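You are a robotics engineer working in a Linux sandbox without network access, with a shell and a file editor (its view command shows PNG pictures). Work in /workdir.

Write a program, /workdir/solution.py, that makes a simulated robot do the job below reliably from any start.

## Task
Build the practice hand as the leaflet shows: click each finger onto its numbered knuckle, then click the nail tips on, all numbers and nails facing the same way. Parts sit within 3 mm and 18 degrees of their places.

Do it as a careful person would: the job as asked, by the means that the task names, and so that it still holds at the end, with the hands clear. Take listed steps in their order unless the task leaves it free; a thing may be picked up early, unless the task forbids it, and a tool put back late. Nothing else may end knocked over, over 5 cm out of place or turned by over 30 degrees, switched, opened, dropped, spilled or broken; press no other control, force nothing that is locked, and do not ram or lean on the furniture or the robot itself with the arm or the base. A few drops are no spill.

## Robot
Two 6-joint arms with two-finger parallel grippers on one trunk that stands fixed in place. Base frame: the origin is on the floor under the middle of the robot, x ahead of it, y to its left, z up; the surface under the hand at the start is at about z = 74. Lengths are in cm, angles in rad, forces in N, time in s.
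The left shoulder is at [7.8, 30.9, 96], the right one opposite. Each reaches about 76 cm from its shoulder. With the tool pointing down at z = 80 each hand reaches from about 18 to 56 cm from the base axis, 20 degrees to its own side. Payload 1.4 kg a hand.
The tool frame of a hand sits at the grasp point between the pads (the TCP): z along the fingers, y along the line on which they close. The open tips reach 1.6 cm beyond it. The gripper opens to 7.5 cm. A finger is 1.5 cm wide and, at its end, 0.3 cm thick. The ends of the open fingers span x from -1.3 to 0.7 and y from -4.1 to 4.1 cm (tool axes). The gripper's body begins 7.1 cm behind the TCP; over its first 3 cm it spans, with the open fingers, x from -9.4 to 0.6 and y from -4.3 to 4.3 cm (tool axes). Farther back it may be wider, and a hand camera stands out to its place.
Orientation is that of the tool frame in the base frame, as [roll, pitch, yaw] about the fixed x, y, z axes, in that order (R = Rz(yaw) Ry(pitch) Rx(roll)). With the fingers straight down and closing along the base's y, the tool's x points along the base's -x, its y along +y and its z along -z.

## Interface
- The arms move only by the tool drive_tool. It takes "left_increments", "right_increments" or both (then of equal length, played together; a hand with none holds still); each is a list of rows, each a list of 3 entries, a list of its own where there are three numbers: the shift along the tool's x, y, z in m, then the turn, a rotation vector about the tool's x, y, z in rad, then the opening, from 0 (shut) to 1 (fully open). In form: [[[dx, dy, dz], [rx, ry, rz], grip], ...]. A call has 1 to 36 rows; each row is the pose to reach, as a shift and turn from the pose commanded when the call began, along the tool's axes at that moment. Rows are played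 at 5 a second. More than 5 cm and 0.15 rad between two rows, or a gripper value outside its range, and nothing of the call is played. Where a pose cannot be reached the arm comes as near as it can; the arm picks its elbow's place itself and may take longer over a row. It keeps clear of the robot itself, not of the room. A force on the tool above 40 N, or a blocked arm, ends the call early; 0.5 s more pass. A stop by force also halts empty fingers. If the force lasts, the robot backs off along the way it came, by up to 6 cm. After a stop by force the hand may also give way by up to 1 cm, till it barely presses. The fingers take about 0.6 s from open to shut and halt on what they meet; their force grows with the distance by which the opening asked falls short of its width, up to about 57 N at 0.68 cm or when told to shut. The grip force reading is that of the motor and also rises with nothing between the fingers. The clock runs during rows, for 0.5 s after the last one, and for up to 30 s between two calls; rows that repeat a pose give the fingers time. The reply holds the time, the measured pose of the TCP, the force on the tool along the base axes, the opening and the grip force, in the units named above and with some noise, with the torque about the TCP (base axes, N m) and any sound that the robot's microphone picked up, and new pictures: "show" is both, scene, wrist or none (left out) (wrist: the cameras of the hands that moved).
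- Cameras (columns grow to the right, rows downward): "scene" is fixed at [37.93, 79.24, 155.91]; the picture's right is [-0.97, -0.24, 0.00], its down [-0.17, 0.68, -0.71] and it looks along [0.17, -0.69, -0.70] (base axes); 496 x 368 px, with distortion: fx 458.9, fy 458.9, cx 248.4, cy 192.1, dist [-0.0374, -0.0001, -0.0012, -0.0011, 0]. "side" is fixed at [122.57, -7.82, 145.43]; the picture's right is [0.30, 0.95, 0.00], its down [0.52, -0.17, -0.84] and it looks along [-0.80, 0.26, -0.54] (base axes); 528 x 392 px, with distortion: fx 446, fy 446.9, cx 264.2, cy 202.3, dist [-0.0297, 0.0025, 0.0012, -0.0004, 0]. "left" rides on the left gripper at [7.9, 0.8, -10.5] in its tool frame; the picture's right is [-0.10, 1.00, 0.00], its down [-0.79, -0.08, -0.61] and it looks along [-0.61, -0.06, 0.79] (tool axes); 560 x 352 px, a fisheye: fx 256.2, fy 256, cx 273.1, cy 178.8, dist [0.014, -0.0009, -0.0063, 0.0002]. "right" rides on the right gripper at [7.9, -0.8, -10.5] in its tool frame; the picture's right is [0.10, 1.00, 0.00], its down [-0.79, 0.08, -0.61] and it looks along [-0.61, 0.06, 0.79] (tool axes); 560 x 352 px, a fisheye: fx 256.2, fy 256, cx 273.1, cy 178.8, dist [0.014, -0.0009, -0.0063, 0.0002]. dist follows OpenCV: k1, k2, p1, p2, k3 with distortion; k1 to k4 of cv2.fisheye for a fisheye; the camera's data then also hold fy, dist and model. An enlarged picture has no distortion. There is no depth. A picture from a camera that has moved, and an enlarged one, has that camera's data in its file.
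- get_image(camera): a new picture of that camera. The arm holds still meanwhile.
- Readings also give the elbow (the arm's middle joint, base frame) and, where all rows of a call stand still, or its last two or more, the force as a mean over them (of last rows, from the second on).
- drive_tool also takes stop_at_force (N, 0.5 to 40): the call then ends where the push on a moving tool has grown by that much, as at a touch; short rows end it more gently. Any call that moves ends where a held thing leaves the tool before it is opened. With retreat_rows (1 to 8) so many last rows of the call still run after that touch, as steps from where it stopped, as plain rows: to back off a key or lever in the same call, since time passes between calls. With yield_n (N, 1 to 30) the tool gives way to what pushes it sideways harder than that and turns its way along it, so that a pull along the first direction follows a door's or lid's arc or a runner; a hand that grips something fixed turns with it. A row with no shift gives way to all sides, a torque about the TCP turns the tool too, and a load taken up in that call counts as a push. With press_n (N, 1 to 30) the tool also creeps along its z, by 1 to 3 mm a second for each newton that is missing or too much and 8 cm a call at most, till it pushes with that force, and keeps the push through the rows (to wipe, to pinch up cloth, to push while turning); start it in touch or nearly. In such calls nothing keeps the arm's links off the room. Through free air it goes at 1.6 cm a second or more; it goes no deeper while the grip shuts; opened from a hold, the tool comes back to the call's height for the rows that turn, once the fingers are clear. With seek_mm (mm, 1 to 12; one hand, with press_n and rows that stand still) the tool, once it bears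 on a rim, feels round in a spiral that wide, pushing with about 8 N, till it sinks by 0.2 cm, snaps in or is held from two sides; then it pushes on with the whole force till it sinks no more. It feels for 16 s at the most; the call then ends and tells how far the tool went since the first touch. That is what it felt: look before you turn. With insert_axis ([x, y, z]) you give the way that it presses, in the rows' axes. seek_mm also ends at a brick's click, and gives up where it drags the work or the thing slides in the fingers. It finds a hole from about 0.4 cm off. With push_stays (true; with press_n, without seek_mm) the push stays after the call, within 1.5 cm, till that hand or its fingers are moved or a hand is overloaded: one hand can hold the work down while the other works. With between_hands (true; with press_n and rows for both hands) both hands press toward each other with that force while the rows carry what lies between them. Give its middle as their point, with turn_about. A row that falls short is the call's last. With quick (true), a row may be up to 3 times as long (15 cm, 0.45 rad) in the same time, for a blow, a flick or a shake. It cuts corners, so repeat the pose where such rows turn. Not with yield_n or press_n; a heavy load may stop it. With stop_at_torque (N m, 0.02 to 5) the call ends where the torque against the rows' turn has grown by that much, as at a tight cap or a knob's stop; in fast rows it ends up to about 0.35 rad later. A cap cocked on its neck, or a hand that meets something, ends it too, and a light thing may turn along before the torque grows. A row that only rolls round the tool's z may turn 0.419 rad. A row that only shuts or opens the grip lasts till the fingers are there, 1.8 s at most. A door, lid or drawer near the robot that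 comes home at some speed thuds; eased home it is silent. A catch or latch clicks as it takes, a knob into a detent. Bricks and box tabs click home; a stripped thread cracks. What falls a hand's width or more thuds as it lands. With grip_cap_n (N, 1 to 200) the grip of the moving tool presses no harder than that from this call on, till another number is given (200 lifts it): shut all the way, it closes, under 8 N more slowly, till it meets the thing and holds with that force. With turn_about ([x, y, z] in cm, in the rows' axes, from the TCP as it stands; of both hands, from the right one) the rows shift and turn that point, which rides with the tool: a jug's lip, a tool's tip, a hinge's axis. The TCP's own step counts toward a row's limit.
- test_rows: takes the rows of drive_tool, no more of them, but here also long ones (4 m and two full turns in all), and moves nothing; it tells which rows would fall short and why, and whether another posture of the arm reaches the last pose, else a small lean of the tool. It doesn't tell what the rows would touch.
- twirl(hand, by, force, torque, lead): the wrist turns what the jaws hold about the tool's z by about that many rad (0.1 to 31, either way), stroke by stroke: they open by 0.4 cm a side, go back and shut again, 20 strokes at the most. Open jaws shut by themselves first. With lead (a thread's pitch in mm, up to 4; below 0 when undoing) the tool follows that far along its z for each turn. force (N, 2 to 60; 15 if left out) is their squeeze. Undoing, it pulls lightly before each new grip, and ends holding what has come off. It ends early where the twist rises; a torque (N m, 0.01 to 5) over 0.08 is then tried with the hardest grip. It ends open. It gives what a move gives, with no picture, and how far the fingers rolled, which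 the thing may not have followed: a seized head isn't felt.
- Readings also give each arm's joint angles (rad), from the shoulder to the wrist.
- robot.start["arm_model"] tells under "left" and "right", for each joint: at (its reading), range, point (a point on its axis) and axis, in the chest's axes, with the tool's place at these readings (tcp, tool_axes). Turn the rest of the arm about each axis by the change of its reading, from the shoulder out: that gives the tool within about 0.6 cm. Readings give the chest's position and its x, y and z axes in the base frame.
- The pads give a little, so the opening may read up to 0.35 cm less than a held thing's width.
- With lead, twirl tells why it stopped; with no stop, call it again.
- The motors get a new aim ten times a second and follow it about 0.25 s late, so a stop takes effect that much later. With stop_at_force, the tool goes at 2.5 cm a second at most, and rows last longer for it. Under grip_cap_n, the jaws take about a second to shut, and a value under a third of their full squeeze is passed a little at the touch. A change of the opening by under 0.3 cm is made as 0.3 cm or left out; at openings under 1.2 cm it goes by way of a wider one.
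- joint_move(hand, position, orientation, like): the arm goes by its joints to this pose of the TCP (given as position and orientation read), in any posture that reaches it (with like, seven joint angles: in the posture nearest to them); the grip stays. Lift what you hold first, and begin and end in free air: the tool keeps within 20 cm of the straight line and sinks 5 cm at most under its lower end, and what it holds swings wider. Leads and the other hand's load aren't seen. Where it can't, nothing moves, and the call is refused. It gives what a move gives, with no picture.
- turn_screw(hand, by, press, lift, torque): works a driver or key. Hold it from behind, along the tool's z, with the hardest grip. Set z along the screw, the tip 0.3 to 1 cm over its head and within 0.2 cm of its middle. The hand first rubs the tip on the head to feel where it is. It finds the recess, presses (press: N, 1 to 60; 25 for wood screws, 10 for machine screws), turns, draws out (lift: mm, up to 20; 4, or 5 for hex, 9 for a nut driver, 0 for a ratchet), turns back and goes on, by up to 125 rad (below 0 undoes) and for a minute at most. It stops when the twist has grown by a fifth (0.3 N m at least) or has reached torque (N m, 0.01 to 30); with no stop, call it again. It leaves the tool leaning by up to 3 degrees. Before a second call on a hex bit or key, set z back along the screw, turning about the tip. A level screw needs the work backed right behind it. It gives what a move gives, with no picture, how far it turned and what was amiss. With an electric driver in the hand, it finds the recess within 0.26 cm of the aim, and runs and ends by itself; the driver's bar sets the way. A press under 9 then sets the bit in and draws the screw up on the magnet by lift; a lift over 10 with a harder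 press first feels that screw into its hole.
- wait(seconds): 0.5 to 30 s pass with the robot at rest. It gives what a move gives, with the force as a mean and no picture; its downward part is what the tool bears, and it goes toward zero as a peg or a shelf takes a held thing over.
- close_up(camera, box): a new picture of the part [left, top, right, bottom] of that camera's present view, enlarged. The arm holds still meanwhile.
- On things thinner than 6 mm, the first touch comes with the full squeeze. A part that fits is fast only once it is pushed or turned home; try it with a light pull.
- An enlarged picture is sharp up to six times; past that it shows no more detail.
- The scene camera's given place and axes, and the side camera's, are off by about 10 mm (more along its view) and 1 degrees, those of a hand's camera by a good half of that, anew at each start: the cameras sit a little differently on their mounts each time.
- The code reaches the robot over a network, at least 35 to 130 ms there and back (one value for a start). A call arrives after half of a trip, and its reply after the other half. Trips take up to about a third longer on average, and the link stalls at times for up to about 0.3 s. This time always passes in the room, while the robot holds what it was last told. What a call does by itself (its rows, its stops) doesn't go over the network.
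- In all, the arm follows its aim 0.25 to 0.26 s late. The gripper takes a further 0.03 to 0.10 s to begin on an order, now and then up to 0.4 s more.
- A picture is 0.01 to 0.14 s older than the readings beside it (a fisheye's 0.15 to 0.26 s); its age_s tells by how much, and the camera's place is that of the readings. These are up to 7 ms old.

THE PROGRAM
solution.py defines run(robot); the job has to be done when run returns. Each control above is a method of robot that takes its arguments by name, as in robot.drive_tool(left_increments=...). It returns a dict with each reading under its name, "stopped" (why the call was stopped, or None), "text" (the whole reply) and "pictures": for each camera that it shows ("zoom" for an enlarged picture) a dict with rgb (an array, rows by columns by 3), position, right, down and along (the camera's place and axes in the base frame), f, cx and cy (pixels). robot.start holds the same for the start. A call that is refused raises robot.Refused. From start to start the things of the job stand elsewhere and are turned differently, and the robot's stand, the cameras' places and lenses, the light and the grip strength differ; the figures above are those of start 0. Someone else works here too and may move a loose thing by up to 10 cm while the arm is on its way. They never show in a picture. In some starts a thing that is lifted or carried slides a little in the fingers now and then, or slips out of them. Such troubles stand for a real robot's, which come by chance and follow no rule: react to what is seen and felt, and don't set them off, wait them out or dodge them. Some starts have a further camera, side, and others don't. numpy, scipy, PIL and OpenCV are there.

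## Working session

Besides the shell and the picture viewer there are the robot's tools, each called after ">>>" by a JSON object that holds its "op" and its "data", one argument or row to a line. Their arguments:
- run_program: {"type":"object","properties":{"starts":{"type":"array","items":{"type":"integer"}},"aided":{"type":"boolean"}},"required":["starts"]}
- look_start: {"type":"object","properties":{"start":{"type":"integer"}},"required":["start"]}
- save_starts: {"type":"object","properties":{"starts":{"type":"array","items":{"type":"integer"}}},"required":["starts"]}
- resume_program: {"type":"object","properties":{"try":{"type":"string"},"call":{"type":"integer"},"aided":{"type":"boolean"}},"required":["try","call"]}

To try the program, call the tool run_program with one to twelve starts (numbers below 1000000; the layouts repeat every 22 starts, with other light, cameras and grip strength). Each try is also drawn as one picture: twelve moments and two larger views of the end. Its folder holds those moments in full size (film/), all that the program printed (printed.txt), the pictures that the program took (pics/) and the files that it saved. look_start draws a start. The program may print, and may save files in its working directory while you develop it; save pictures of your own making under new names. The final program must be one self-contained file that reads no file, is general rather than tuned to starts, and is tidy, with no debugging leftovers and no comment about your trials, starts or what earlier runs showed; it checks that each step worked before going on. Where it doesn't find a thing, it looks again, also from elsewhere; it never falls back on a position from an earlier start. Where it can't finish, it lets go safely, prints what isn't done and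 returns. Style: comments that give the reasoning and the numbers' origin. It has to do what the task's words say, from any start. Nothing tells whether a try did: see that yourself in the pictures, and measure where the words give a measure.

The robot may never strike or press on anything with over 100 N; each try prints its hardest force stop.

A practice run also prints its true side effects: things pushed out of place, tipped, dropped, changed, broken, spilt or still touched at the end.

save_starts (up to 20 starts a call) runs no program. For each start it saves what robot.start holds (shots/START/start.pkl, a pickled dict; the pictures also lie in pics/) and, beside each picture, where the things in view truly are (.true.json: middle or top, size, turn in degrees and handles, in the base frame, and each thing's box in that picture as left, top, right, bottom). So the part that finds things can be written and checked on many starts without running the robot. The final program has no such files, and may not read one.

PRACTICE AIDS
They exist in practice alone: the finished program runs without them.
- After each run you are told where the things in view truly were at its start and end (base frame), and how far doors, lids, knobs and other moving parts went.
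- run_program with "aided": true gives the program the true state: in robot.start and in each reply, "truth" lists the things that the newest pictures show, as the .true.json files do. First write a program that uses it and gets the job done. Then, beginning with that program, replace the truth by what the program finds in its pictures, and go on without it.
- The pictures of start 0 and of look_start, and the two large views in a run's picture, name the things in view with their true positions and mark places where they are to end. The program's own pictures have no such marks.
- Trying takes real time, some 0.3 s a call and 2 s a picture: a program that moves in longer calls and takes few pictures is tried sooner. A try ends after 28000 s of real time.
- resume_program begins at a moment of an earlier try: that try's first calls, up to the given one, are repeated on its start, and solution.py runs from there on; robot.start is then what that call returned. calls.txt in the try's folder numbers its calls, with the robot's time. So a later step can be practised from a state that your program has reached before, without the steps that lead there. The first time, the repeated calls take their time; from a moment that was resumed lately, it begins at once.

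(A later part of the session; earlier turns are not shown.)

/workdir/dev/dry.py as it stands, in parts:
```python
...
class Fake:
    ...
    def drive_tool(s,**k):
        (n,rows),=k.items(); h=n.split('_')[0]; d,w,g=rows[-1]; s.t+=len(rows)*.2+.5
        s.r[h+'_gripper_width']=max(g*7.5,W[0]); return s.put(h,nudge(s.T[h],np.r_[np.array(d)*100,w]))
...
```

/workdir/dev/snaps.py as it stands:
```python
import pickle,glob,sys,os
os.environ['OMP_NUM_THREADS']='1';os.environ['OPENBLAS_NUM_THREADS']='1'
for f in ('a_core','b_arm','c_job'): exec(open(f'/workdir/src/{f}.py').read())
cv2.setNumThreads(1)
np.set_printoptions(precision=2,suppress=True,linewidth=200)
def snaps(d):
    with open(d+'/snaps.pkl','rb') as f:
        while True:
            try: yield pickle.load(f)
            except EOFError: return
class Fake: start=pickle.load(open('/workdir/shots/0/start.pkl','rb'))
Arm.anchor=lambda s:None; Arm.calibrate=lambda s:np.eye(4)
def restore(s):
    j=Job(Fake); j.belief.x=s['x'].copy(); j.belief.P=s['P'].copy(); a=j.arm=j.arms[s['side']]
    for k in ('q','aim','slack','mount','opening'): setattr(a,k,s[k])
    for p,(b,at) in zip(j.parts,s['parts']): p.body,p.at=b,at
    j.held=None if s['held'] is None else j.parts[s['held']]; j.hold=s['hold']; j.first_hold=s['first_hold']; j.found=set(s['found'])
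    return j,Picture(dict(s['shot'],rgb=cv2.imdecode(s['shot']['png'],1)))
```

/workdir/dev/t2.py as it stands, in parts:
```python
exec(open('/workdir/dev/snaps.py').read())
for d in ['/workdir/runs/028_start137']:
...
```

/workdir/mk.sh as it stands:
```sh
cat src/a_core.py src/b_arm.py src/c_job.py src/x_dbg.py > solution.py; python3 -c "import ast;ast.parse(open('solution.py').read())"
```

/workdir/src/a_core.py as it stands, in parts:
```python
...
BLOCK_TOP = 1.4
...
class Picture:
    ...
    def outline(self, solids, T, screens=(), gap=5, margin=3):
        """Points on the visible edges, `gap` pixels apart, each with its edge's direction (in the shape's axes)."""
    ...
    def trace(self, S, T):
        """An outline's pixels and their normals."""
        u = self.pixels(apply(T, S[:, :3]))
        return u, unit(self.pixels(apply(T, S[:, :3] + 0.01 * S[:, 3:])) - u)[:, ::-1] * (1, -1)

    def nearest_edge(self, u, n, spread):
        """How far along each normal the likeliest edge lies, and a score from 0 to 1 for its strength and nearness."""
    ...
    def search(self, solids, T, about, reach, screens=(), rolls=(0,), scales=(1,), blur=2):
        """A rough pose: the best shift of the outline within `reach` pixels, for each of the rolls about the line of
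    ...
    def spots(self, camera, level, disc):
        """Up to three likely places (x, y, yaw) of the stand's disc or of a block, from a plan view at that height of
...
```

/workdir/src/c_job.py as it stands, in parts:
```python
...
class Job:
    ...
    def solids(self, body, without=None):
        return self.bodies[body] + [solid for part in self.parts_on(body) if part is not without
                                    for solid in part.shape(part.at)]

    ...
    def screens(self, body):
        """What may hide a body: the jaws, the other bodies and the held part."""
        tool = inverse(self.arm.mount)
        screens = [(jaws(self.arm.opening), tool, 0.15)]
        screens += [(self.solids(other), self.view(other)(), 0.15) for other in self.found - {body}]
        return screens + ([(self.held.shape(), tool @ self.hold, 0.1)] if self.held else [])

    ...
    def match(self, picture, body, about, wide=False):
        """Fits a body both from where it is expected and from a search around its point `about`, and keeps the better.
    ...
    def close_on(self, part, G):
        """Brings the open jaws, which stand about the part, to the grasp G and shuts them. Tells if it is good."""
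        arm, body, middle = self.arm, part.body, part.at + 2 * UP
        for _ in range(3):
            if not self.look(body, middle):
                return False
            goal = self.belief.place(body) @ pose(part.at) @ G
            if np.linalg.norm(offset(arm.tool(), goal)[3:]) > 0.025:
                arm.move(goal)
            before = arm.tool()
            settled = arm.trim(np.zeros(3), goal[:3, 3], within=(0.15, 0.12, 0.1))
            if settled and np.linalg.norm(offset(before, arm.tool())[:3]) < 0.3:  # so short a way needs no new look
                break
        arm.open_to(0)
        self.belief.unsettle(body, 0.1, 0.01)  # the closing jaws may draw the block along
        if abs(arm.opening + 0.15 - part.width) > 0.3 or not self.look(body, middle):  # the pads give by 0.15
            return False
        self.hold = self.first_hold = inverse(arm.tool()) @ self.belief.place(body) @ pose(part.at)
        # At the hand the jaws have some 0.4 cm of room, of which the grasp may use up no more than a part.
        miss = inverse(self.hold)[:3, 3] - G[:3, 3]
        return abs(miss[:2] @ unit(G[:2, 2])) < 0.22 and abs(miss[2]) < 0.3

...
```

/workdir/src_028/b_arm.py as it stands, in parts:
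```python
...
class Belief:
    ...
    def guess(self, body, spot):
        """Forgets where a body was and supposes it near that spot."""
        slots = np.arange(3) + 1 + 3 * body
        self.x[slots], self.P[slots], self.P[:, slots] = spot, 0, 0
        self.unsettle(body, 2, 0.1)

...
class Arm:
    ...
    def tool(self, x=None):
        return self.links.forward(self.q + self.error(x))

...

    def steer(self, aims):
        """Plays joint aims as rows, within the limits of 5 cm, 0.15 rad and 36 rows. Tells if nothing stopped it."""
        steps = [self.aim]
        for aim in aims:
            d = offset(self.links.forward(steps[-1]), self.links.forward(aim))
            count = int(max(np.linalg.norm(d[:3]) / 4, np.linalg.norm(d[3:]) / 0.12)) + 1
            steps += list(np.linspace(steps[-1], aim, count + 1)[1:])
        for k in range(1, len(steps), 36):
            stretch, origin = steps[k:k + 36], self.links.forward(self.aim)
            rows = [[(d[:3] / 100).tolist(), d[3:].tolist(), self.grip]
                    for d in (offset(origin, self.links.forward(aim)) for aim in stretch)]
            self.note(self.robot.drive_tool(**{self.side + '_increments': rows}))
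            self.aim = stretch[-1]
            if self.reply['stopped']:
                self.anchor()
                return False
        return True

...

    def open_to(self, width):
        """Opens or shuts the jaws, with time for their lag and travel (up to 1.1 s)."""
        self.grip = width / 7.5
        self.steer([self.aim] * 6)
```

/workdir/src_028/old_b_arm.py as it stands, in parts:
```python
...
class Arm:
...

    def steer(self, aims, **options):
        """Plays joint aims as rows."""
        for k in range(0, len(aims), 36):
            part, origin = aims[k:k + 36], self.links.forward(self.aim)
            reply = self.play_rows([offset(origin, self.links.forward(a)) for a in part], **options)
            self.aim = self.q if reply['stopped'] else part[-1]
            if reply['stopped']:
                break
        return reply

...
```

View /workdir/pics/a.png

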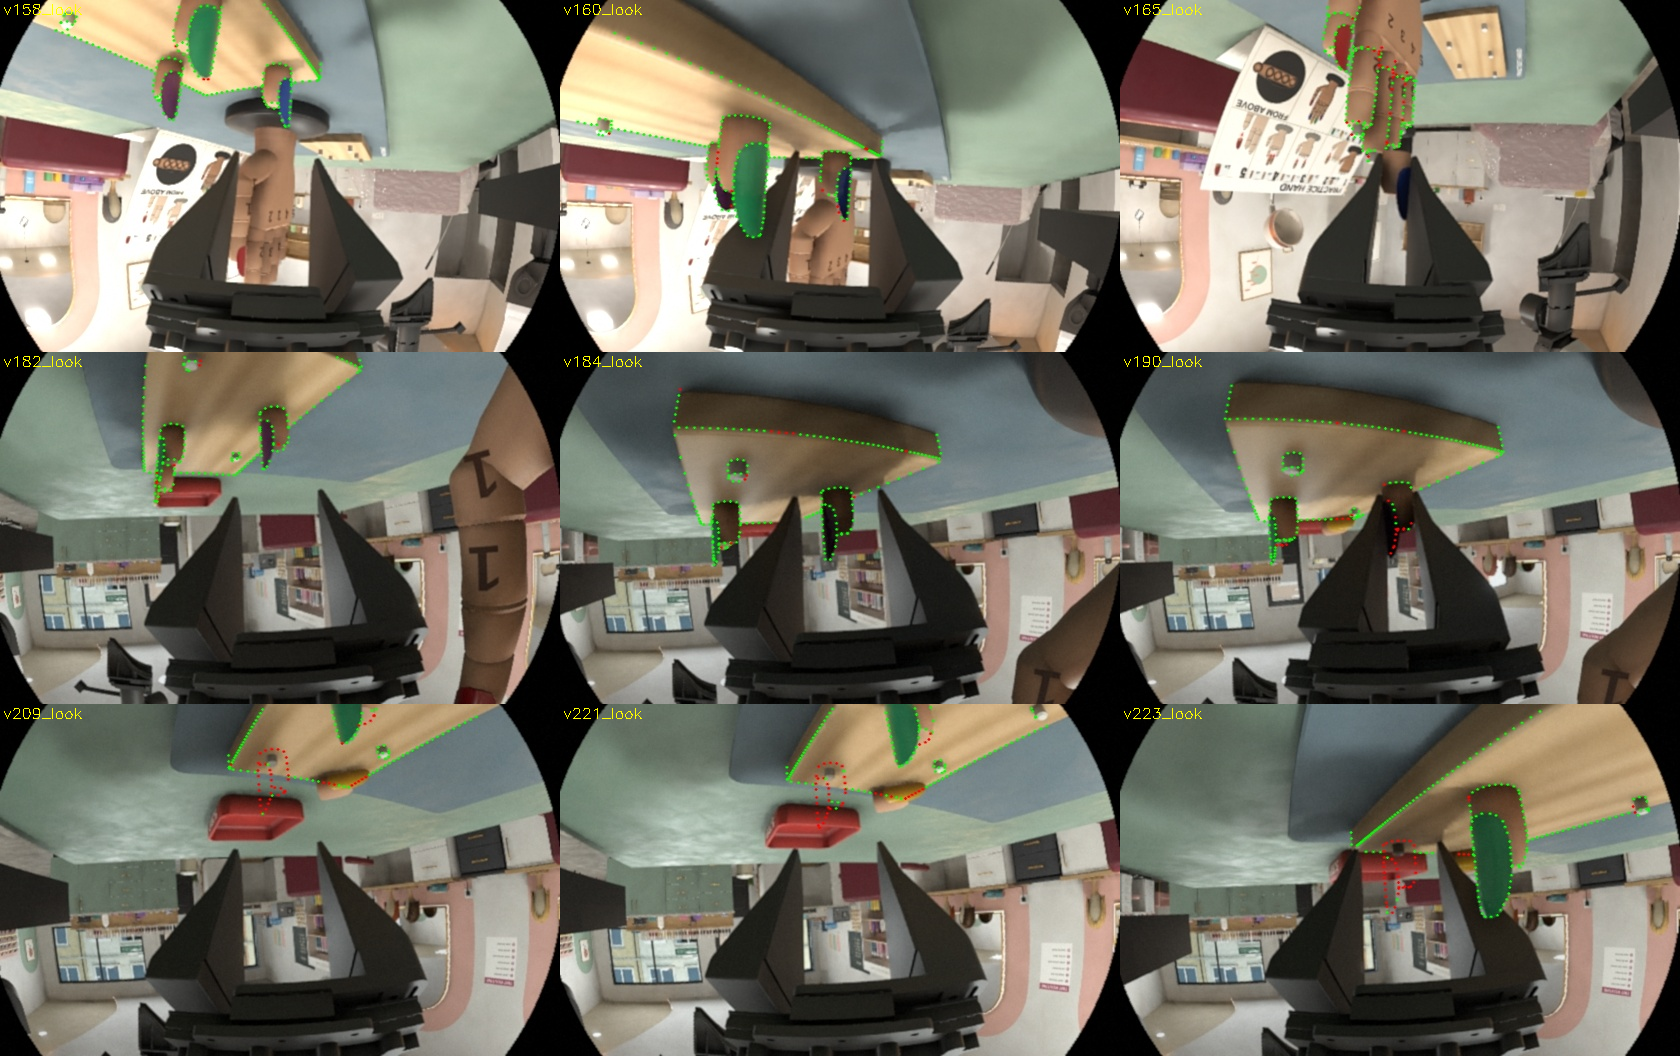

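```bash
cd /workdir/runs/029_start151 && ls; ls pics | tail -30 | tr '\n' ' '; sed -n '181,192p' calls.txt | cut -c1-260; ls film
```

```text
calls.txt
film
film.png
log.txt
pics
printed.txt
snaps.pkl
solution.py
v009_look.jpg
v011_look.jpg
v013_look.jpg
v017_look.jpg
v019_look.jpg
v022_look.jpg
v023_hold.jpg
v025_hold.jpg
v030_hold.jpg
v040_look.jpg
v042_look.jpg
v044_look.jpg
v046_look.jpg
v049_look.jpg
v050_hold.jpg
v052_hold.jpg
v054_hold.jpg
v061_look.jpg
v063_look.jpg
v065_look.jpg
v067_look.jpg
v070_look.jpg
v071_hold.jpg
v073_hold.jpg
v080_look.jpg
v082_look.jpg
v084_look.jpg
v086_look.jpg
v089_look.jpg
v090_hold.jpg
v092_hold.jpg
v095_hold.jpg
v099_hold.jpg
v106_look.jpg
v108_look.jpg
v110_look.jpg
v112_look.jpg
v115_look.jpg
v116_hold.jpg
v118_hold.jpg
v125_look.jpg
v129_look.jpg
v132_look.jpg
v134_look.jpg
v136_look.jpg
v139_look.jpg
v140_hold.jpg
v142_hold.jpg
v156_look.jpg
v158_look.jpg
v160_look.jpg
v162_look.jpg
v165_look.jpg
v166_hold.jpg
v168_hold.jpg
v178_look.jpg
v182_look.jpg
v184_look.jpg
v188_look.jpg
v190_look.jpg
v193_look.jpg
v194_hold.jpg
v196_hold.jpg
v207_look.jpg
v209_look.jpg
v216_look.jpg
v221_look.jpg
v223_look.jpg
v228_look.jpg
v233_look.jpg
v238_look.jpg
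246_left.json 246_left.png 249_left.json 249_left.png 251_left.json 251_left.png 254_left.json 254_left.png 257_left.json 257_left.png 259_left.json 259_left.png 261_left.json 261_left.png 267_left.json 267_left.png 272_left.json 272_left.png 275_left.json 275_left.png 278_left.json 278_left.png 281_left.json 281_left.png 283_left.json 283_left.png 285_left.json 285_left.png 287_left.json 287_left.png 181 314.2 s drive_tool
182 314.3 s get_image
183 316.7 s drive_tool
184 316.8 s get_image
185 318.1 s drive_tool
186 319.3 s drive_tool
187 320.5 s drive_tool
188 320.6 s get_image
189 322.9 s drive_tool
190 323.0 s get_image
191 325.6 s drive_tool
192 330.2 s drive_tool
00_0s.png
01_25s.png
02_49s.png
03_68s.png
04_95s.png
05_126s.png
06_160s.png
07_205s.png
08_254s.png
09_299s.png
10_377s.png
11_452s.png
```

```bash
cd /workdir && cat > dev/v1.py <<'E'
exec(open('/workdir/dev/snaps.py').read())
ims=[]
for s in snaps('/workdir/runs/029_start151'):
    if s['n'] in (182,184,188,190,209,223):
        rgb=cv2.imdecode(s['shot']['png'],1)[:,:,::-1]
        box={182:(120,60),184:(130,120),188:(130,120),190:(130,120),209:(230,20),223:(240,90)}[s['n']]
        im=cv2.resize(rgb[box[1]:box[1]+110,box[0]:box[0]+150],None,fx=3.6,fy=3.6,interpolation=cv2.INTER_CUBIC)
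        im=(255*(im/255.)**.7).astype(np.uint8)[::-1,::-1].copy()
        cv2.putText(im,str(s['n']),(5,20),0,.7,(0,255,255),2); ims.append(im)
cv2.imwrite('/workdir/pics/a.png',np.vstack([np.hstack(ims[:3]),np.hstack(ims[3:])]))
E
python3 dev/v1.py
```

```text
(no output)
```

View /workdir/pics/a.png

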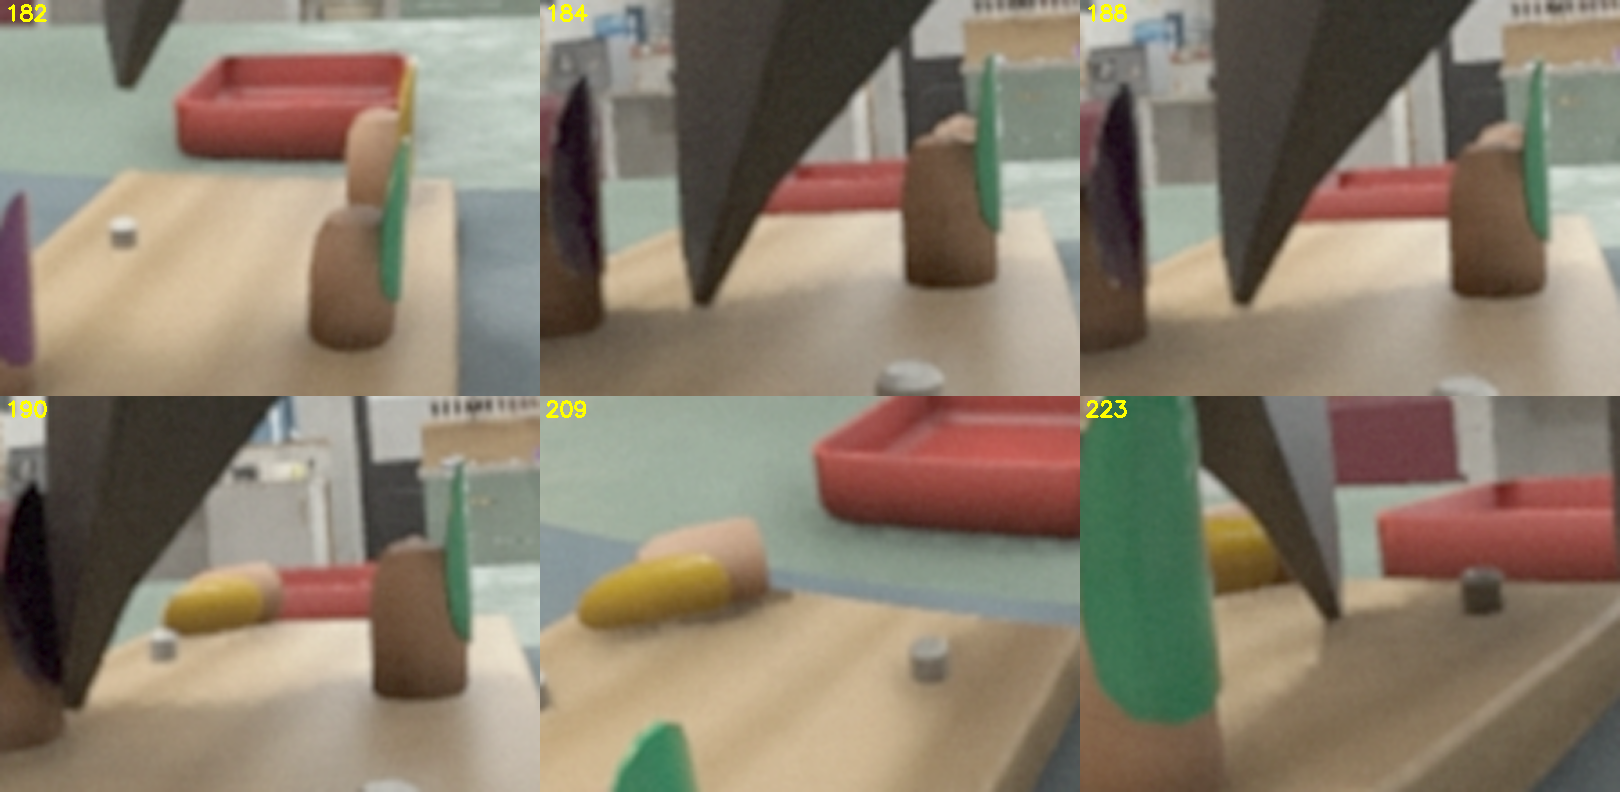

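```bash
cd /workdir && cp -r src src_029 && cat > solution.py <<'E'
def run(robot):
    def yellow(tag):
        r = robot.get_image(camera='scene')
        print(tag, r['time'], [(t.get('name'), t.get('middle')) for t in r['truth'] if 'nail' in str(t.get('name'))])
    r = robot.drive_tool(left_increments=[[[0, 0, 0], [0, 0, 0], 4.2 / 7.5]] * 12)
    print(r['text'][:600])
    yellow('still')
    r = robot.drive_tool(left_increments=[[[0, 0, 0], [0, 0, 0], 0]] * 6)
    print(r['text'][:600])
    yellow('shut')
E
python3 -c "
import json,glob
print(open(sorted(glob.glob('shots/0/pics/*scene*true.json'))[0]).read()[:600])"
```

```text
{"time_s": 0.0, "things": [{"name": "practice hand stand", "centre": [51.9, 6.1, 82.5], "size": [13.5, 12.0, 15.5], "yaw": -89.0, "tilt": 0, "foot_top_z": [74.8, 90.3], "box": [240, 170, 290, 248]}, {"name": "practice thumb", "centre": [45.2, 25.7, 78.4], "size": [2.0, 1.9, 4.4], "yaw": -89.0, "tilt": 0, "foot_top_z": [76.2, 80.6], "box": [272, 284, 282, 302]}, {"name": "red nail tip", "centre": [51.7, -16.7, 78.0], "size": [1.6, 1.7, 3.7], "yaw": -89.0, "tilt": 0, "foot_top_z": [76.2, 79.9], "box": [283, 151, 290, 163]}, {"name": "practice index finger", "centre": [45.3, 18.7, 79.1], "size": 
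```

>>> {"op": "resume_program", "data": {
  "try": "029_start151",
  "call": 188,
  "aided": true
}}

```text
start 151: the program crashed; ended at 324 s after 2 calls; force stops 0; side effects: none; picture: runs/030_start151/film.png
truly, at the start (base frame, cm): practice hand stand middle [47.0, 13.3, 82.5], turned -92.0 degrees; practice thumb middle [41.3, 33.2, 78.4], turned -92.0 degrees; red nail tip middle [45.6, -9.4, 78.0], turned -92.0 degrees; practice index finger middle [41.1, 26.2, 79.1], turned -92.0 degrees; blue nail tip middle [40.3, 1.3, 78.0], turned -92.0 degrees; practice middle finger middle [47.0, 36.6, 79.6], turned -92.0 degrees; yellow nail tip middle [39.9, -12.7, 78.0], turned -92.0 degrees; practice ring finger middle [41.5, 40.2, 79.3], turned -92.0 degrees; green nail tip middle [40.1, -5.7, 78.0], turned -92.0 degrees; practice little finger middle [46.8, 29.6, 78.6], turned -92.0 degrees; purple nail tip middle [45.8, -2.4, 78.0], turned -92.0 degrees; nail peg block middle [43.0, -5.8, 75.8], turned -92.0 degrees; scrap tray middle [43.5, -27.5, 75.2], turned -90.0 degrees; finger peg block middle [44.1, 33.2, 76.0], turned -92.0 degrees; practice hand board middle [52.1, 13.9, 74.4], turned -92.0 degrees
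truly, at the end (base frame, cm): practice hand stand middle [47.1, 13.3, 82.5], turned -92.0 degrees; practice thumb middle [46.9, 7.7, 86.4], turned -91.0 degrees; red nail tip middle [46.8, 7.7, 89.7], turned -91.0 degrees; practice index finger middle [47.0, 10.8, 91.6], turned -91.0 degrees; blue nail tip middle [46.9, 10.8, 95.6], turned -92.0 degrees; practice middle finger middle [47.0, 13.0, 92.5], turned -90.0 degrees; yellow nail tip middle [39.9, -12.8, 78.0], turned -92.0 degrees; practice ring finger middle [47.1, 15.1, 92.0], turned -92.0 degrees; green nail tip middle [40.1, -5.8, 78.0], turned -92.0 degrees; practice little finger middle [47.2, 17.2, 90.4], turned -90.0 degrees; purple nail tip middle [45.8, -2.4, 78.0], turned -92.0 degrees; nail peg block middle [42.9, -5.9, 75.8], turned -92.0 degrees; practice hand board middle [52.1, 13.9, 74.4], turned -92.0 degrees; scrap tray middle [43.5, -27.5, 75.2], turned -90.0 degrees; finger peg block middle [44.0, 33.1, 76.0], turned -92.0 degrees
time: 323.6
left_position: [46.37, -1.18, 76.5]
left_orientation: [3.13, 0.757, 2.039]
left_force: [-0.2, -0.2, -0.6]
left_mean force: [-0.3, 0.38, -0.03]
left_ft_torque: [0.01, -0.04, 0.0]
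left_gripper_width: 4.22
left_grasp_force: 0.0
left_joint angles: [0.579, 0.784, 0.0, 1.789, -0.122, 1.232, -0.394]
left_elbow: [23.2, 18.7, 114.71]
right_position: [26.2, -46.99, 103.3]
right_orientation: [3.131, 0.15, -3.14]
right_force: [0.4, -0.5, -0.1]
right_mean force: [0.8, -0.51, 0.42]
right_ft_torque: [0.02, 0.02, 0.01]
right_gripper_width: 2.08
right_grasp_force: 0.1
right_joint angles: [-0.661, 0
Traceback (most recent call last):
  File "solution.py", line 7, in run
    yellow('still')
    ~~~~~~^^^^^^^^^
  File "solution.py", line 4, in yellow
    print(tag, r['time'], [(t.get('name'), t.get('middle')) for t in r['truth'] if 'nail' in str(t.get('name'))])
               ~^^^^^^^^
KeyError: 'time'
```

```bash
cd /workdir && cat > solution.py <<'E'
def run(robot):
    r = robot.drive_tool(left_increments=[[[0, 0, 0], [0, 0, 0], 0]] * 6)
    print(r['text'][:330])
E
```

```text
(no output)
```

>>> {"op": "resume_program", "data": {
  "try": "029_start151",
  "call": 188
}}

```text
start 151: the program ran to its end; ended at 323 s after 1 calls; force stops 0; side effects: ph purple is still touched; picture: runs/031_start151/film.png
truly, at the start (base frame, cm): practice hand stand middle [47.0, 13.3, 82.5], turned -92.0 degrees; practice thumb middle [41.3, 33.2, 78.4], turned -92.0 degrees; red nail tip middle [45.6, -9.4, 78.0], turned -92.0 degrees; practice index finger middle [41.1, 26.2, 79.1], turned -92.0 degrees; blue nail tip middle [40.3, 1.3, 78.0], turned -92.0 degrees; practice middle finger middle [47.0, 36.6, 79.6], turned -92.0 degrees; yellow nail tip middle [39.9, -12.7, 78.0], turned -92.0 degrees; practice ring finger middle [41.5, 40.2, 79.3], turned -92.0 degrees; green nail tip middle [40.1, -5.7, 78.0], turned -92.0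 degrees; practice little finger middle [46.8, 29.6, 78.6], turned -92.0 degrees; purple nail tip middle [45.8, -2.4, 78.0], turned -92.0 degrees; nail peg block middle [43.0, -5.8, 75.8], turned -92.0 degrees; scrap tray middle [43.5, -27.5, 75.2], turned -90.0 degrees; finger peg block middle [44.1, 33.2, 76.0], turned -92.0 degrees; practice hand board middle [52.1, 13.9, 74.4], turned -92.0 degrees
truly, at the end (base frame, cm): practice hand stand middle [47.1, 13.3, 82.5], turned -92.0 degrees; practice thumb middle [46.9, 7.7, 86.4], turned -91.0 degrees; red nail tip middle [46.8, 7.7, 89.7], turned -91.0 degrees; practice index finger middle [47.0, 10.8, 91.6], turned -91.0 degrees; blue nail tip middle [46.9, 10.8, 95.6], turned -92.0 degrees; practice middle finger middle [47.0, 13.0, 92.5], turned -90.0 degrees; yellow nail tip middle [45.8, -12.8, 77.0], turned 145.0 degrees; practice ring finger middle [47.1, 15.1, 92.0], turned -92.0 degrees; green nail tip middle [40.1, -5.8, 78.0], turned -92.0 degrees; practice little finger middle [47.2, 17.2, 90.4], turned -90.0 degrees; purple nail tip middle [45.9, -2.4, 78.1], turned -91.0 degrees; nail peg block middle [43.0, -5.9, 75.8], turned -92.0 degrees; practice hand board middle [52.1, 13.9, 74.4], turned -92.0 degrees; scrap tray middle [43.5, -27.5, 75.2], turned -90.0 degrees; finger peg block middle [44.0, 33.1, 76.0], turned -92.0 degrees
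time: 322.6
left_position: [46.43, -1.24, 76.59]
left_orientation: [3.128, 0.762, 2.037]
left_force: [-0.7, 0.0, -0.4]
left_mean force: [-0.97, 0.8, 0.23]
left_ft_torque: [-0.01, -0.09, 0.0]
left_gripper_width: 1.58
left_grasp_force: 57.0
left_joint angles: [0.579, 0.784, 0.0, 1.789, -0.126, 1.23, -0.394]
left_elbow: [23.2, 18.7
```

```bash
cd /workdir && cat > solution.py <<'E'
def run(robot):
    ws = [3.0, 2.4, 2.05, 1.7, 1.35, 1.0, 0.65, 0, 0]
    r = robot.drive_tool(left_increments=[[[0, 0, 0], [0, 0, 0], w / 7.5] for w in ws])
    print(r['text'][:300])
E
```

```text
(no output)
```

>>> {"op": "resume_program", "data": {
  "try": "029_start151",
  "call": 188
}}

```text
start 151: the program ran to its end; ended at 323 s after 1 calls; force stops 0; side effects: ph purple is still touched; picture: runs/032_start151/film.png
truly, at the start (base frame, cm): practice hand stand middle [47.0, 13.3, 82.5], turned -92.0 degrees; practice thumb middle [41.3, 33.2, 78.4], turned -92.0 degrees; red nail tip middle [45.6, -9.4, 78.0], turned -92.0 degrees; practice index finger middle [41.1, 26.2, 79.1], turned -92.0 degrees; blue nail tip middle [40.3, 1.3, 78.0], turned -92.0 degrees; practice middle finger middle [47.0, 36.6, 79.6], turned -92.0 degrees; yellow nail tip middle [39.9, -12.7, 78.0], turned -92.0 degrees; practice ring finger middle [41.5, 40.2, 79.3], turned -92.0 degrees; green nail tip middle [40.1, -5.7, 78.0], turned -92.0 degrees; practice little finger middle [46.8, 29.6, 78.6], turned -92.0 degrees; purple nail tip middle [45.8, -2.4, 78.0], turned -92.0 degrees; nail peg block middle [43.0, -5.8, 75.8], turned -92.0 degrees; scrap tray middle [43.5, -27.5, 75.2], turned -90.0 degrees; finger peg block middle [44.1, 33.2, 76.0], turned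 -92.0 degrees; practice hand board middle [52.1, 13.9, 74.4], turned -92.0 degrees
truly, at the end (base frame, cm): practice hand stand middle [47.1, 13.3, 82.5], turned -92.0 degrees; practice thumb middle [46.9, 7.7, 86.4], turned -91.0 degrees; red nail tip middle [46.8, 7.7, 89.7], turned -91.0 degrees; practice index finger middle [47.0, 10.8, 91.6], turned -91.0 degrees; blue nail tip middle [46.9, 10.8, 95.6], turned -92.0 degrees; practice middle finger middle [47.0, 13.0, 92.5], turned -90.0 degrees; yellow nail tip middle [39.9, -12.8, 78.0], turned -92.0 degrees; practice ring finger middle [47.1, 15.1, 92.0], turned -92.0 degrees; green nail tip middle [40.1, -5.8, 78.0], turned -92.0 degrees; practice little finger middle [47.2, 17.2, 90.4], turned -90.0 degrees; purple nail tip middle [45.9, -2.4, 78.1], turned -91.0 degrees; nail peg block middle [42.9, -5.9, 75.8], turned -92.0 degrees; practice hand board middle [52.1, 13.9, 74.4], turned -92.0 degrees; scrap tray middle [43.5, -27.5, 75.2], turned -90.0 degrees; finger peg block middle [44.0, 33.1, 76.0], turned -92.0 degrees
time: 323.2
left_position: [46.42, -1.2, 76.55]
left_orientation: [3.129, 0.759, 2.039]
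left_force: [-1.4, 1.1, 0.1]
left_mean force: [-0.69, 0.37, -0.39]
left_ft_torque: [-0.02, -0.02, 0.03]
left_gripper_width: 1.58
left_grasp_force: 53.1
left_joint angles: [0.579, 0.784, 0.0, 1.789, -0.124, 1.23,
```

```bash
cd /workdir && cat > solution.py <<'E'
def run(robot):
    def go(ws):
        r = robot.drive_tool(left_increments=[[[0, 0, 0], [0, 0, 0], w / 7.5] for w in ws])
        print(r['left_gripper_width'], r['left_grasp_force'], r['left_position'], r['stopped'])
    def see(tag):
        r = robot.get_image(camera='scene')
        print(tag, [(t['name'][:6], t['centre'], t['yaw'], t['tilt']) for t in r['truth'] if t['name'][:5] in ('yello', 'green', 'purpl', 'nail ')])
    for k in range(3):
        go([3.0, 2.4 + .1 * k, 2.05 + .1 * k, 1.7 + .1 * k, 1.35 + .1 * k, 1.0 + .1 * k, 0.65 + .1 * k, 0, 0, 0]); see('gentle')
        go([4.2] * 6)
    for k in range(3):
        go([0] * 6); see('fast')
        go([4.2] * 6)
E
```

```text
(no output)
```

>>> {"op": "resume_program", "data": {
  "try": "029_start151",
  "call": 188,
  "aided": true
}}

```text
start 151: the program ran to its end; ended at 348 s after 18 calls; force stops 0; side effects: none; picture: runs/033_start151/film.png
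truly, at the start (base frame, cm): practice hand stand middle [47.0, 13.3, 82.5], turned -92.0 degrees; practice thumb middle [41.3, 33.2, 78.4], turned -92.0 degrees; red nail tip middle [45.6, -9.4, 78.0], turned -92.0 degrees; practice index finger middle [41.1, 26.2, 79.1], turned -92.0 degrees; blue nail tip middle [40.3, 1.3, 78.0], turned -92.0 degrees; practice middle finger middle [47.0, 36.6, 79.6], turned -92.0 degrees; yellow nail tip middle [39.9, -12.7, 78.0], turned -92.0 degrees; practice ring finger middle [41.5, 40.2, 79.3], turned -92.0 degrees; green nail tip middle [40.1, -5.7, 78.0], turned -92.0 degrees; practice little finger middle [46.8, 29.6, 78.6], turned -92.0 degrees; purple nail tip middle [45.8, -2.4, 78.0], turned -92.0 degrees; nail peg block middle [43.0, -5.8, 75.8], turned -92.0 degrees; scrap tray middle [43.5, -27.5, 75.2], turned -90.0 degrees; finger peg block middle [44.1, 33.2, 76.0], turned -92.0 degrees; practice hand board middle [52.1, 13.9, 74.4], turned -92.0 degrees
truly, at the end (base frame, cm): practice hand stand middle [47.1, 13.3, 82.5], turned -92.0 degrees; practice thumb middle [46.9, 7.7, 86.4], turned -91.0 degrees; red nail tip middle [46.8, 7.7, 89.7], turned -91.0 degrees; practice index finger middle [47.0, 10.8, 91.6], turned -91.0 degrees; blue nail tip middle [46.9, 10.8, 95.6], turned -92.0 degrees; practice middle finger middle [47.0, 13.0, 92.5], turned -90.0 degrees; yellow nail tip middle [39.9, -12.8, 78.0], turned -92.0 degrees; practice ring finger middle [47.1, 15.1, 92.0], turned -92.0 degrees; green nail tip middle [40.1, -5.8, 78.0], turned -92.0 degrees; practice little finger middle [47.2, 17.2, 90.4], turned -90.0 degrees; purple nail tip middle [45.9, -2.5, 78.0], turned -92.0 degrees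; nail peg block middle [43.0, -5.9, 75.8], turned -92.0 degrees; practice hand board middle [52.1, 13.9, 74.4], turned -92.0 degrees; scrap tray middle [43.5, -27.5, 75.2], turned -90.0 degrees; finger peg block middle [44.0, 33.1, 76.0], turned -92.0 degrees
1.58 53.1 [46.42, -1.2, 76.55] None
gentle [('yellow', [39.9, -12.8, 78.0], -92.0, 0), ('green ', [40.1, -5.8, 78.0], -92.0, 0), ('purple', [45.9, -2.4, 78.1], -91.0, 1), ('nail p', [42.9, -5.9, 75.8], -92.0, 0)]
4.19 0.1 [46.43, -1.18, 76.55] None
1.58 41.4 [46.41, -1.18, 76.57] None
gentle [('yellow', [39.9, -12.8, 78.0], -92.0, 0), ('green ', [40.1, -5.8, 78.0], -92.0, 0), ('purple', [45.9, -2.4, 78.1], -91.0, 0), ('nail p', [42.9, -5.9, 75.8], -92.0, 0)]
4.19 0.1 [46.42, -1.17, 76.58] None
1.61 37.9 [46.43, -1.18, 76.58] None
gentle [('yellow', [39.9, -12.8, 78.0], -92.0, 0), ('green ', [40.1, -5.8, 78.0], -92.0, 0), ('purple', [45.9, -2.4, 78.1], -91.0, 0), ('nail p', [42.9, -5.9, 75.8], -92.0, 0)]
4.19 0.0 [46.44, -1.17, 76.59] None
1.58 56.9 [46.41, -1.21, 76.59] None
fast [('yellow', [39.9, -12.8, 78.0], -92.0, 0), ('green ', [40.1, -5.8, 78.0], -92.0, 0), ('purple', [45.9, -2.4, 78.1], -92.0, 0), ('nail p', [43.0, -5.9, 75.8], -92.0, 0)]
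4.19 0.1 [46.43, -1.19, 76.6] None
1.58 56.8 [46.42, -1.21, 76.61] None
fast [('yellow', [39.9, -12.8, 78.0], -92.0, 0), ('green ', [40.1, -5.8, 78.0], -92.0, 0), ('purple', [45.9, -2.4, 78.1], -92.0, 0), ('nail p', [43.0, -5.9, 75.8], -92.0, 0)]
4.19 0.1 [46.43, -1.2, 76.61] None
1.58 57.2 [46.46, -1.19, 76.62] None
fast [('yellow', [39.9, -12.8, 78.0], -92.0, 0), ('green ', [40.1, -5.8, 78.0], -92.0, 0), ('purple', [45.9, -2.5, 78.1], -92.0, 0), ('nail p', [43.0, -5.9, 75.8], -92.0, 0)]
4.19 0.1 [46.46, -1.19, 76.62] None
```

```bash
cd /workdir && cat > solution.py <<'E'
import re
def run(robot):
    def go(ws, **k):
        r = robot.drive_tool(left_increments=[[[0, 0, 0], [0, 0, 0], w / 7.5] for w in ws], **k)
        print(re.search('time: (.*)', r['text']).group(1), ws, k, r['left_gripper_width'], r['left_grasp_force'], r['left_position'], r['stopped'])
    def see(tag):
        r = robot.get_image(camera='scene')
        print(tag, [(t['name'][:6], t['centre'], t['yaw'], t['tilt']) for t in r['truth'] if t['name'][:5] in ('yello', 'purpl')])
    go([0] * 6, grip_cap_n=6); go([0] * 2); go([0] * 2); see('cap')
    go([0] * 2, grip_cap_n=200); go([0] * 2); see('full')
    go([4.2] * 6)
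    go([3.0, 2.6, 2.25, 1.9, 1.55, 1.2, 0.85, 0, 0, 0]); go([0] * 2); go([0] * 2); see('ramp')
    go([4.2] * 6)
    go([3.0, 2.6, 2.25, 1.9, 1.55, 1.2]); go([0] * 3); go([0] * 2); see('ramp, then shut')
E
```

```text
(no output)
```

>>> {"op": "resume_program", "data": {
  "try": "029_start151",
  "call": 188,
  "aided": true
}}

```text
start 151: the program ran to its end; ended at 342 s after 17 calls; force stops 0; side effects: ph purple is still touched; picture: runs/034_start151/film.png
truly, at the start (base frame, cm): practice hand stand middle [47.0, 13.3, 82.5], turned -92.0 degrees; practice thumb middle [41.3, 33.2, 78.4], turned -92.0 degrees; red nail tip middle [45.6, -9.4, 78.0], turned -92.0 degrees; practice index finger middle [41.1, 26.2, 79.1], turned -92.0 degrees; blue nail tip middle [40.3, 1.3, 78.0], turned -92.0 degrees; practice middle finger middle [47.0, 36.6, 79.6], turned -92.0 degrees; yellow nail tip middle [39.9, -12.7, 78.0], turned -92.0 degrees; practice ring finger middle [41.5, 40.2, 79.3], turned -92.0 degrees; green nail tip middle [40.1, -5.7, 78.0], turned -92.0 degrees; practice little finger middle [46.8, 29.6, 78.6], turned -92.0 degrees; purple nail tip middle [45.8, -2.4, 78.0], turned -92.0 degrees; nail peg block middle [43.0, -5.8, 75.8], turned -92.0 degrees; scrap tray middle [43.5, -27.5, 75.2], turned -90.0 degrees; finger peg block middle [44.1, 33.2, 76.0], turned -92.0 degrees; practice hand board middle [52.1, 13.9, 74.4], turned -92.0 degrees
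truly, at the end (base frame, cm): practice hand stand middle [47.1, 13.3, 82.5], turned -92.0 degrees; practice thumb middle [46.9, 7.7, 86.4], turned -91.0 degrees; red nail tip middle [46.8, 7.7, 89.7], turned -91.0 degrees; practice index finger middle [47.0, 10.8, 91.6], turned -91.0 degrees; blue nail tip middle [46.9, 10.8, 95.6], turned -92.0 degrees; practice middle finger middle [47.0, 13.0, 92.5], turned -90.0 degrees; yellow nail tip middle [39.9, -12.8, 78.0], turned -92.0 degrees; practice ring finger middle [47.1, 15.1, 92.0], turned -92.0 degrees; green nail tip middle [40.1, -5.8, 78.0], turned -92.0 degrees; practice little finger middle [47.2, 17.2, 90.4], turned -90.0 degrees; purple nail tip middle [45.9, -2.4, 78.1], turned -91.0 degrees; nail peg block middle [42.9, -5.9, 75.8], turned -92.0 degrees; practice hand board middle [52.1, 13.9, 74.4], turned -92.0 degrees; scrap tray middle [43.5, -27.5, 75.2], turned -90.0 degrees; finger peg block middle [44.0, 33.1, 76.0], turned -92.0 degrees
324.2 [0, 0, 0, 0, 0, 0] {'grip_cap_n': 6} 1.67 6.7 [46.4, -1.22, 76.57] None
325.2 [0, 0] {} 1.67 6.9 [46.4, -1.22, 76.57] None
326.2 [0, 0] {} 1.67 7.2 [46.41, -1.2, 76.58] None
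cap [('yellow', [39.9, -12.8, 78.0], -92.0, 0), ('purple', [45.9, -2.4, 78.1], -91.0, 1)]
327.3 [0, 0] {'grip_cap_n': 200} 1.58 56.8 [46.42, -1.19, 76.57] None
328.3 [0, 0] {} 1.58 57.1 [46.42, -1.19, 76.57] None
full [('yellow', [39.9, -12.8, 78.0], -92.0, 0), ('purple', [45.9, -2.4, 78.1], -91.0, 1)]
330.4 [4.2, 4.2, 4.2, 4.2, 4.2, 4.2] {} 4.19 0.1 [46.41, -1.2, 76.58] None
333.2 [3.0, 2.6, 2.25, 1.9, 1.55, 1.2, 0.85, 0, 0, 0] {} 1.61 38.3 [46.43, -1.21, 76.59] None
334.2 [0, 0] {} 1.61 37.8 [46.43, -1.21, 76.59] None
335.2 [0, 0] {} 1.61 38.0 [46.43, -1.21, 76.59] None
ramp [('yellow', [39.9, -12.8, 78.0], -92.0, 0), ('purple', [45.9, -2.4, 78.1], -91.0, 0)]
337.2 [4.2, 4.2, 4.2, 4.2, 4.2, 4.2] {} 4.19 0.1 [46.44, -1.2, 76.6] None
339.2 [3.0, 2.6, 2.25, 1.9, 1.55, 1.2] {} 1.61 37.6 [46.41, -1.24, 76.6] None
340.4 [0, 0, 0] {} 1.61 37.2 [46.41, -1.24, 76.6] None
341.4 [0, 0] {} 1.61 37.8 [46.41, -1.24, 76.6] None
ramp, then shut [('yellow', [39.9, -12.8, 78.0], -92.0, 0), ('purple', [45.9, -2.4, 78.1], -91.0, 0)]
```

```bash
cd /workdir && python3 - <<'E'
p='src/b_arm.py'; s=open(p).read()
s=s.replace("    def steer(self, aims):","    def steer(self, aims, **options):")
s=s.replace("self.robot.drive_tool(**{self.side + '_increments': rows}))","self.robot.drive_tool(**{self.side + '_increments': rows}, **options))")
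a=s.index('    def open_to(self, width):')
s=s[:a]+'''    def open_to(self, width):
        """Opens the jaws, with time for their lag and travel (up to 1.1 s)."""
        self.grip = width / 7.5
        self.steer([self.aim] * 6)

    def shut(self):
        """Meets a part slowly, as the jaws do under 8 N, and only then squeezes in full. A hard first touch jolts the
        part's block, and the light neighbours could hop off their short pegs."""
        self.grip = 0.
        self.steer([self.aim] * 6, grip_cap_n=6)
        self.steer([self.aim] * 2, grip_cap_n=200)
'''
open(p,'w').write(s)
p='src/c_job.py'; s=open(p).read()
s=s.replace("arm.open_to(0)","arm.shut()")
open(p,'w').write(s)
E
sh mk.sh; grep -h "LOCATED 0\|locate FAIL 0" runs/02[789]_*/log.txt | cut -c16-70 | sort | paste - - ; head -12 runs/029_start148/log.txt | cut -c1-150
cat > dev/v2.py <<'E'
exec(open('/workdir/dev/snaps.py').read())
ims=[]
for s in snaps('/workdir/runs/029_start148'):
    if s['kind']=='recognise' and s['args'][0]==0:
        j,pic=restore(s); print(pic.spots(j.arm.tool()@j.arm.mount,j.belief.x[0]+BLOCK_TOP,True))
        im=pic.shot['rgb'][:,:,::-1].copy(); res=[]
        for x,y,yaw in pic.spots(j.arm.tool()@j.arm.mount,j.belief.x[0]+BLOCK_TOP,True):
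            for e in (-.3,-.15,0,.15,.3):
                j.belief.guess(0,(x,y,e)); T,d,sc=j.match(pic,0,(0,0,0)); res.append((sc,T)); print(round(sc,2),end=' ')
            print()
        T=max(res,key=lambda r:r[0])[1]; S=pic.outline(j.solids(0),T,j.screens(0),gap=4); u,n=pic.trace(S,T); w=pic.nearest_edge(u,n,1)[1]
        c=u.mean(0).astype(int); big=cv2.resize(im,None,fx=3,fy=3,interpolation=cv2.INTER_CUBIC)
        for p,ww in zip(u,w): cv2.circle(big,tuple(np.round(p*3+1).astype(int)),1,(0,255,0) if ww>.4 else (0,0,255),-1)
        big=np.pad(big,((300,300),(300,300),(0,0)))[c[1]*3+20:c[1]*3+580,c[0]*3+20:c[0]*3+580]
        ims.append(np.vstack([im,big]))
cv2.imwrite('/workdir/pics/a.png',np.hstack(ims))
E
python3 dev/v2.py
```

```text
 LOCATED 0 [0.65 0.47 0.41 0.37 0.36] [46.68 13.9  -0.0	 LOCATED 0 [0.69 0.56 0.54 0.49 0.44] [50.84 18.46 -0.0
 LOCATED 0 [0.69, 0.5, 0.49, 0.45, 0.43, 0.33] [47.65 1	 LOCATED 0 [0.69, 0.69, 0.57, 0.52, 0.5, 0.27] [52.03 1
 LOCATED 0 [0.7  0.57 0.53 0.51 0.48] [52.29 17.06 -0.0	 LOCATED 0 [0.7  0.7  0.6  0.56 0.52] [52.42  9.84  0.0
 LOCATED 0 [0.71 0.69 0.68 0.59 0.52] [50.76 20.78  0.1	 LOCATED 0 [0.71 0.71 0.56 0.5  0.47] [52.23 16.66 -0.0
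 LOCATED 0 [0.72 0.58 0.46 0.46 0.43] [52.22 19.33 -0.0	 LOCATED 0 [0.72 0.7  0.68 0.66 0.54] [56.51 26.81 -0.1
 LOCATED 0 [0.73 0.59 0.57 0.55 0.49] [52.11 18.54  0.0	 LOCATED 0 [0.73 0.72 0.71 0.62 0.54] [50.8  20.46  0.1
 LOCATED 0 [0.73 0.73 0.66 0.56 0.51] [52.27 21.41 -0.0	 LOCATED 0 [0.74 0.58 0.54 0.48 0.47] [46.83 12.11 -0.0
 LOCATED 0 [0.74 0.63 0.55 0.53 0.49] [47.5   9.26  0.0	 LOCATED 0 [0.74 0.73 0.51 0.47 0.41] [47.12  8.69  0.0
 LOCATED 0 [0.74 0.73 0.59 0.51 0.5 ] [51.99 18.94  0.0	 LOCATED 0 [0.75 0.68 0.53 0.47 0.43] [46.72 11.28 -0.0
 LOCATED 0 [0.75 0.75 0.73 0.55 0.54] [51.97 12.79 -0.0	 LOCATED 0 [0.75, 0.74, 0.66, 0.56, 0.53, 0.28] [51.86 
 LOCATED 0 [0.76 0.72 0.62 0.56 0.56] [52.02  4.73  0.0	 LOCATED 0 [0.77 0.62 0.6  0.58 0.57] [51.86  6.57  0.0
 LOCATED 0 [0.77, 0.75, 0.75, 0.62, 0.59, 0.38] [52.18 	 LOCATED 0 [0.77, 0.77, 0.77, 0.58, 0.52, 0.44] [51.46 
 LOCATED 0 [0.78 0.55 0.54 0.51 0.43] [52.14 19.38 -0.0	 LOCATED 0 [0.78 0.65 0.61 0.55 0.5 ] [51.7   2.8   0.0
 LOCATED 0 [0.78, 0.74, 0.67, 0.62, 0.55, 0.23] [51.79 	 LOCATED 0 [0.78, 0.76, 0.73, 0.54, 0.52, 0.44] [52.26 
 LOCATED 0 [0.78, 0.77, 0.69, 0.68, 0.57, 0.22] [56.5  	 LOCATED 0 [0.78, 0.78, 0.77, 0.62, 0.52, 0.21] [52.43 
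 LOCATED 0 [0.79 0.76 0.71 0.65 0.57] [56.53 26.73 -0.1	 LOCATED 0 [0.79, 0.78, 0.59, 0.55, 0.47, 0.46] [46.8  
 LOCATED 0 [0.79, 0.79, 0.78, 0.57, 0.54, 0.34] [47.2  	 LOCATED 0 [0.8  0.64 0.6  0.57 0.51] [51.48  4.62  0.0
 LOCATED 0 [0.8  0.77 0.66 0.65 0.55] [56.53 26.81 -0.1	 LOCATED 0 [0.81, 0.81, 0.66, 0.57, 0.53, 0.37] [46.73 
 locate FAIL 0 [0.5  0.5  0.49 0.42 0.38] [0. 0. 0.] 74	 locate FAIL 0 [0.52 0.51 0.48 0.45 0.42] [0. 0. 0.] 74
   3.3    2   1 #3   move right 1 to [ 26.51  -6.3  103.  ] miss [ 0.02  0.   -0.3 ] [-0.6 -0.7  0.1] sag [ 0  1 -6  7  0  0]
   8.0    5   1 #4   move right 1 to [ 26. -48. 103.] miss [ 0.04 -0.07 -0.05] [ 0.2  0.3 -0.3] sag [ 0  1 -6  7 -2  0]
   9.4    6   1 #5   move left 1 to [ 24.3   48.52 103.  ] miss [-0.06 -0.05 -0.2 ] [ 0.4  0.5 -0. ] sag [ 0 -2  0  0  0  0]
  13.7    8   1 #6   move left 1 to [ 36.  15. 103.] miss [ 0.02 -0.02 -0.22] [0.1 0.3 0. ] sag [ 0 -2 -1  1  1  0]
  13.7   10   1 locate FAIL 0 [0.52 0.51 0.48 0.45 0.42] [0. 0. 0.] 74.8
  16.9   12   1 #8   move left 1 to [ 34.  -2. 103.] miss [-0.26  0.08  0.08] [-0.   0.3 -0.2] sag [ 0 -1 -2 -1  1 -2]
  16.9   13   2 locate FAIL 0 [0.5  0.5  0.49 0.42 0.38] [0. 0. 0.] 74.8
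  22.3   16   2 #10   move left 1 to [ 36.  38. 103.] miss [-0.04 -0.01 -0.1 ] [0.  0.4 0.3] sag [ 1 -2 -2 -2  1 -2]
  22.3   18   3 LOCATED 0 [0.69 0.56 0.54 0.49 0.44] [50.84 18.46 -0.04] 74.7709054774708
  22.3   18   3 PICK thumb
  26.5   21   3 #12   move left 1 to [ 36.  15. 103.] miss [ 0.03  0.06 -0.05] [ 0.1  0.2 -0. ] sag [ 1 -2 -2 -2  2 -1]
  26.5   23   4 LOCATED 1 [0.73 0.52 0.44 0.36 0.34] [49.17 38.24 -0.01] 74.95946296560372
[(np.float64(49.199999999999896), np.float64(21.199999999999704), 0.0)]
0.48 0.44 0.51 0.51 0.43 
[(np.float64(51.59999999999989), np.float64(22.7999999999997), 0.0), (np.float64(64.39999999999984), np.float64(-44.00000000000006), 0.0)]
0.5 0.5 0.5 0.47 0.45 
0.0 0.0 0.0 0.0 0.0 
[(np.float64(46.399999999999906), np.float64(20.799999999999713), 0.0), (np.float64(41.99999999999992), np.float64(-16.400000000000155), 0.0)]
0.45 0.65 0.68 0.56 0.54 
0.39 0.49 0.41 0.41 0.4 
```

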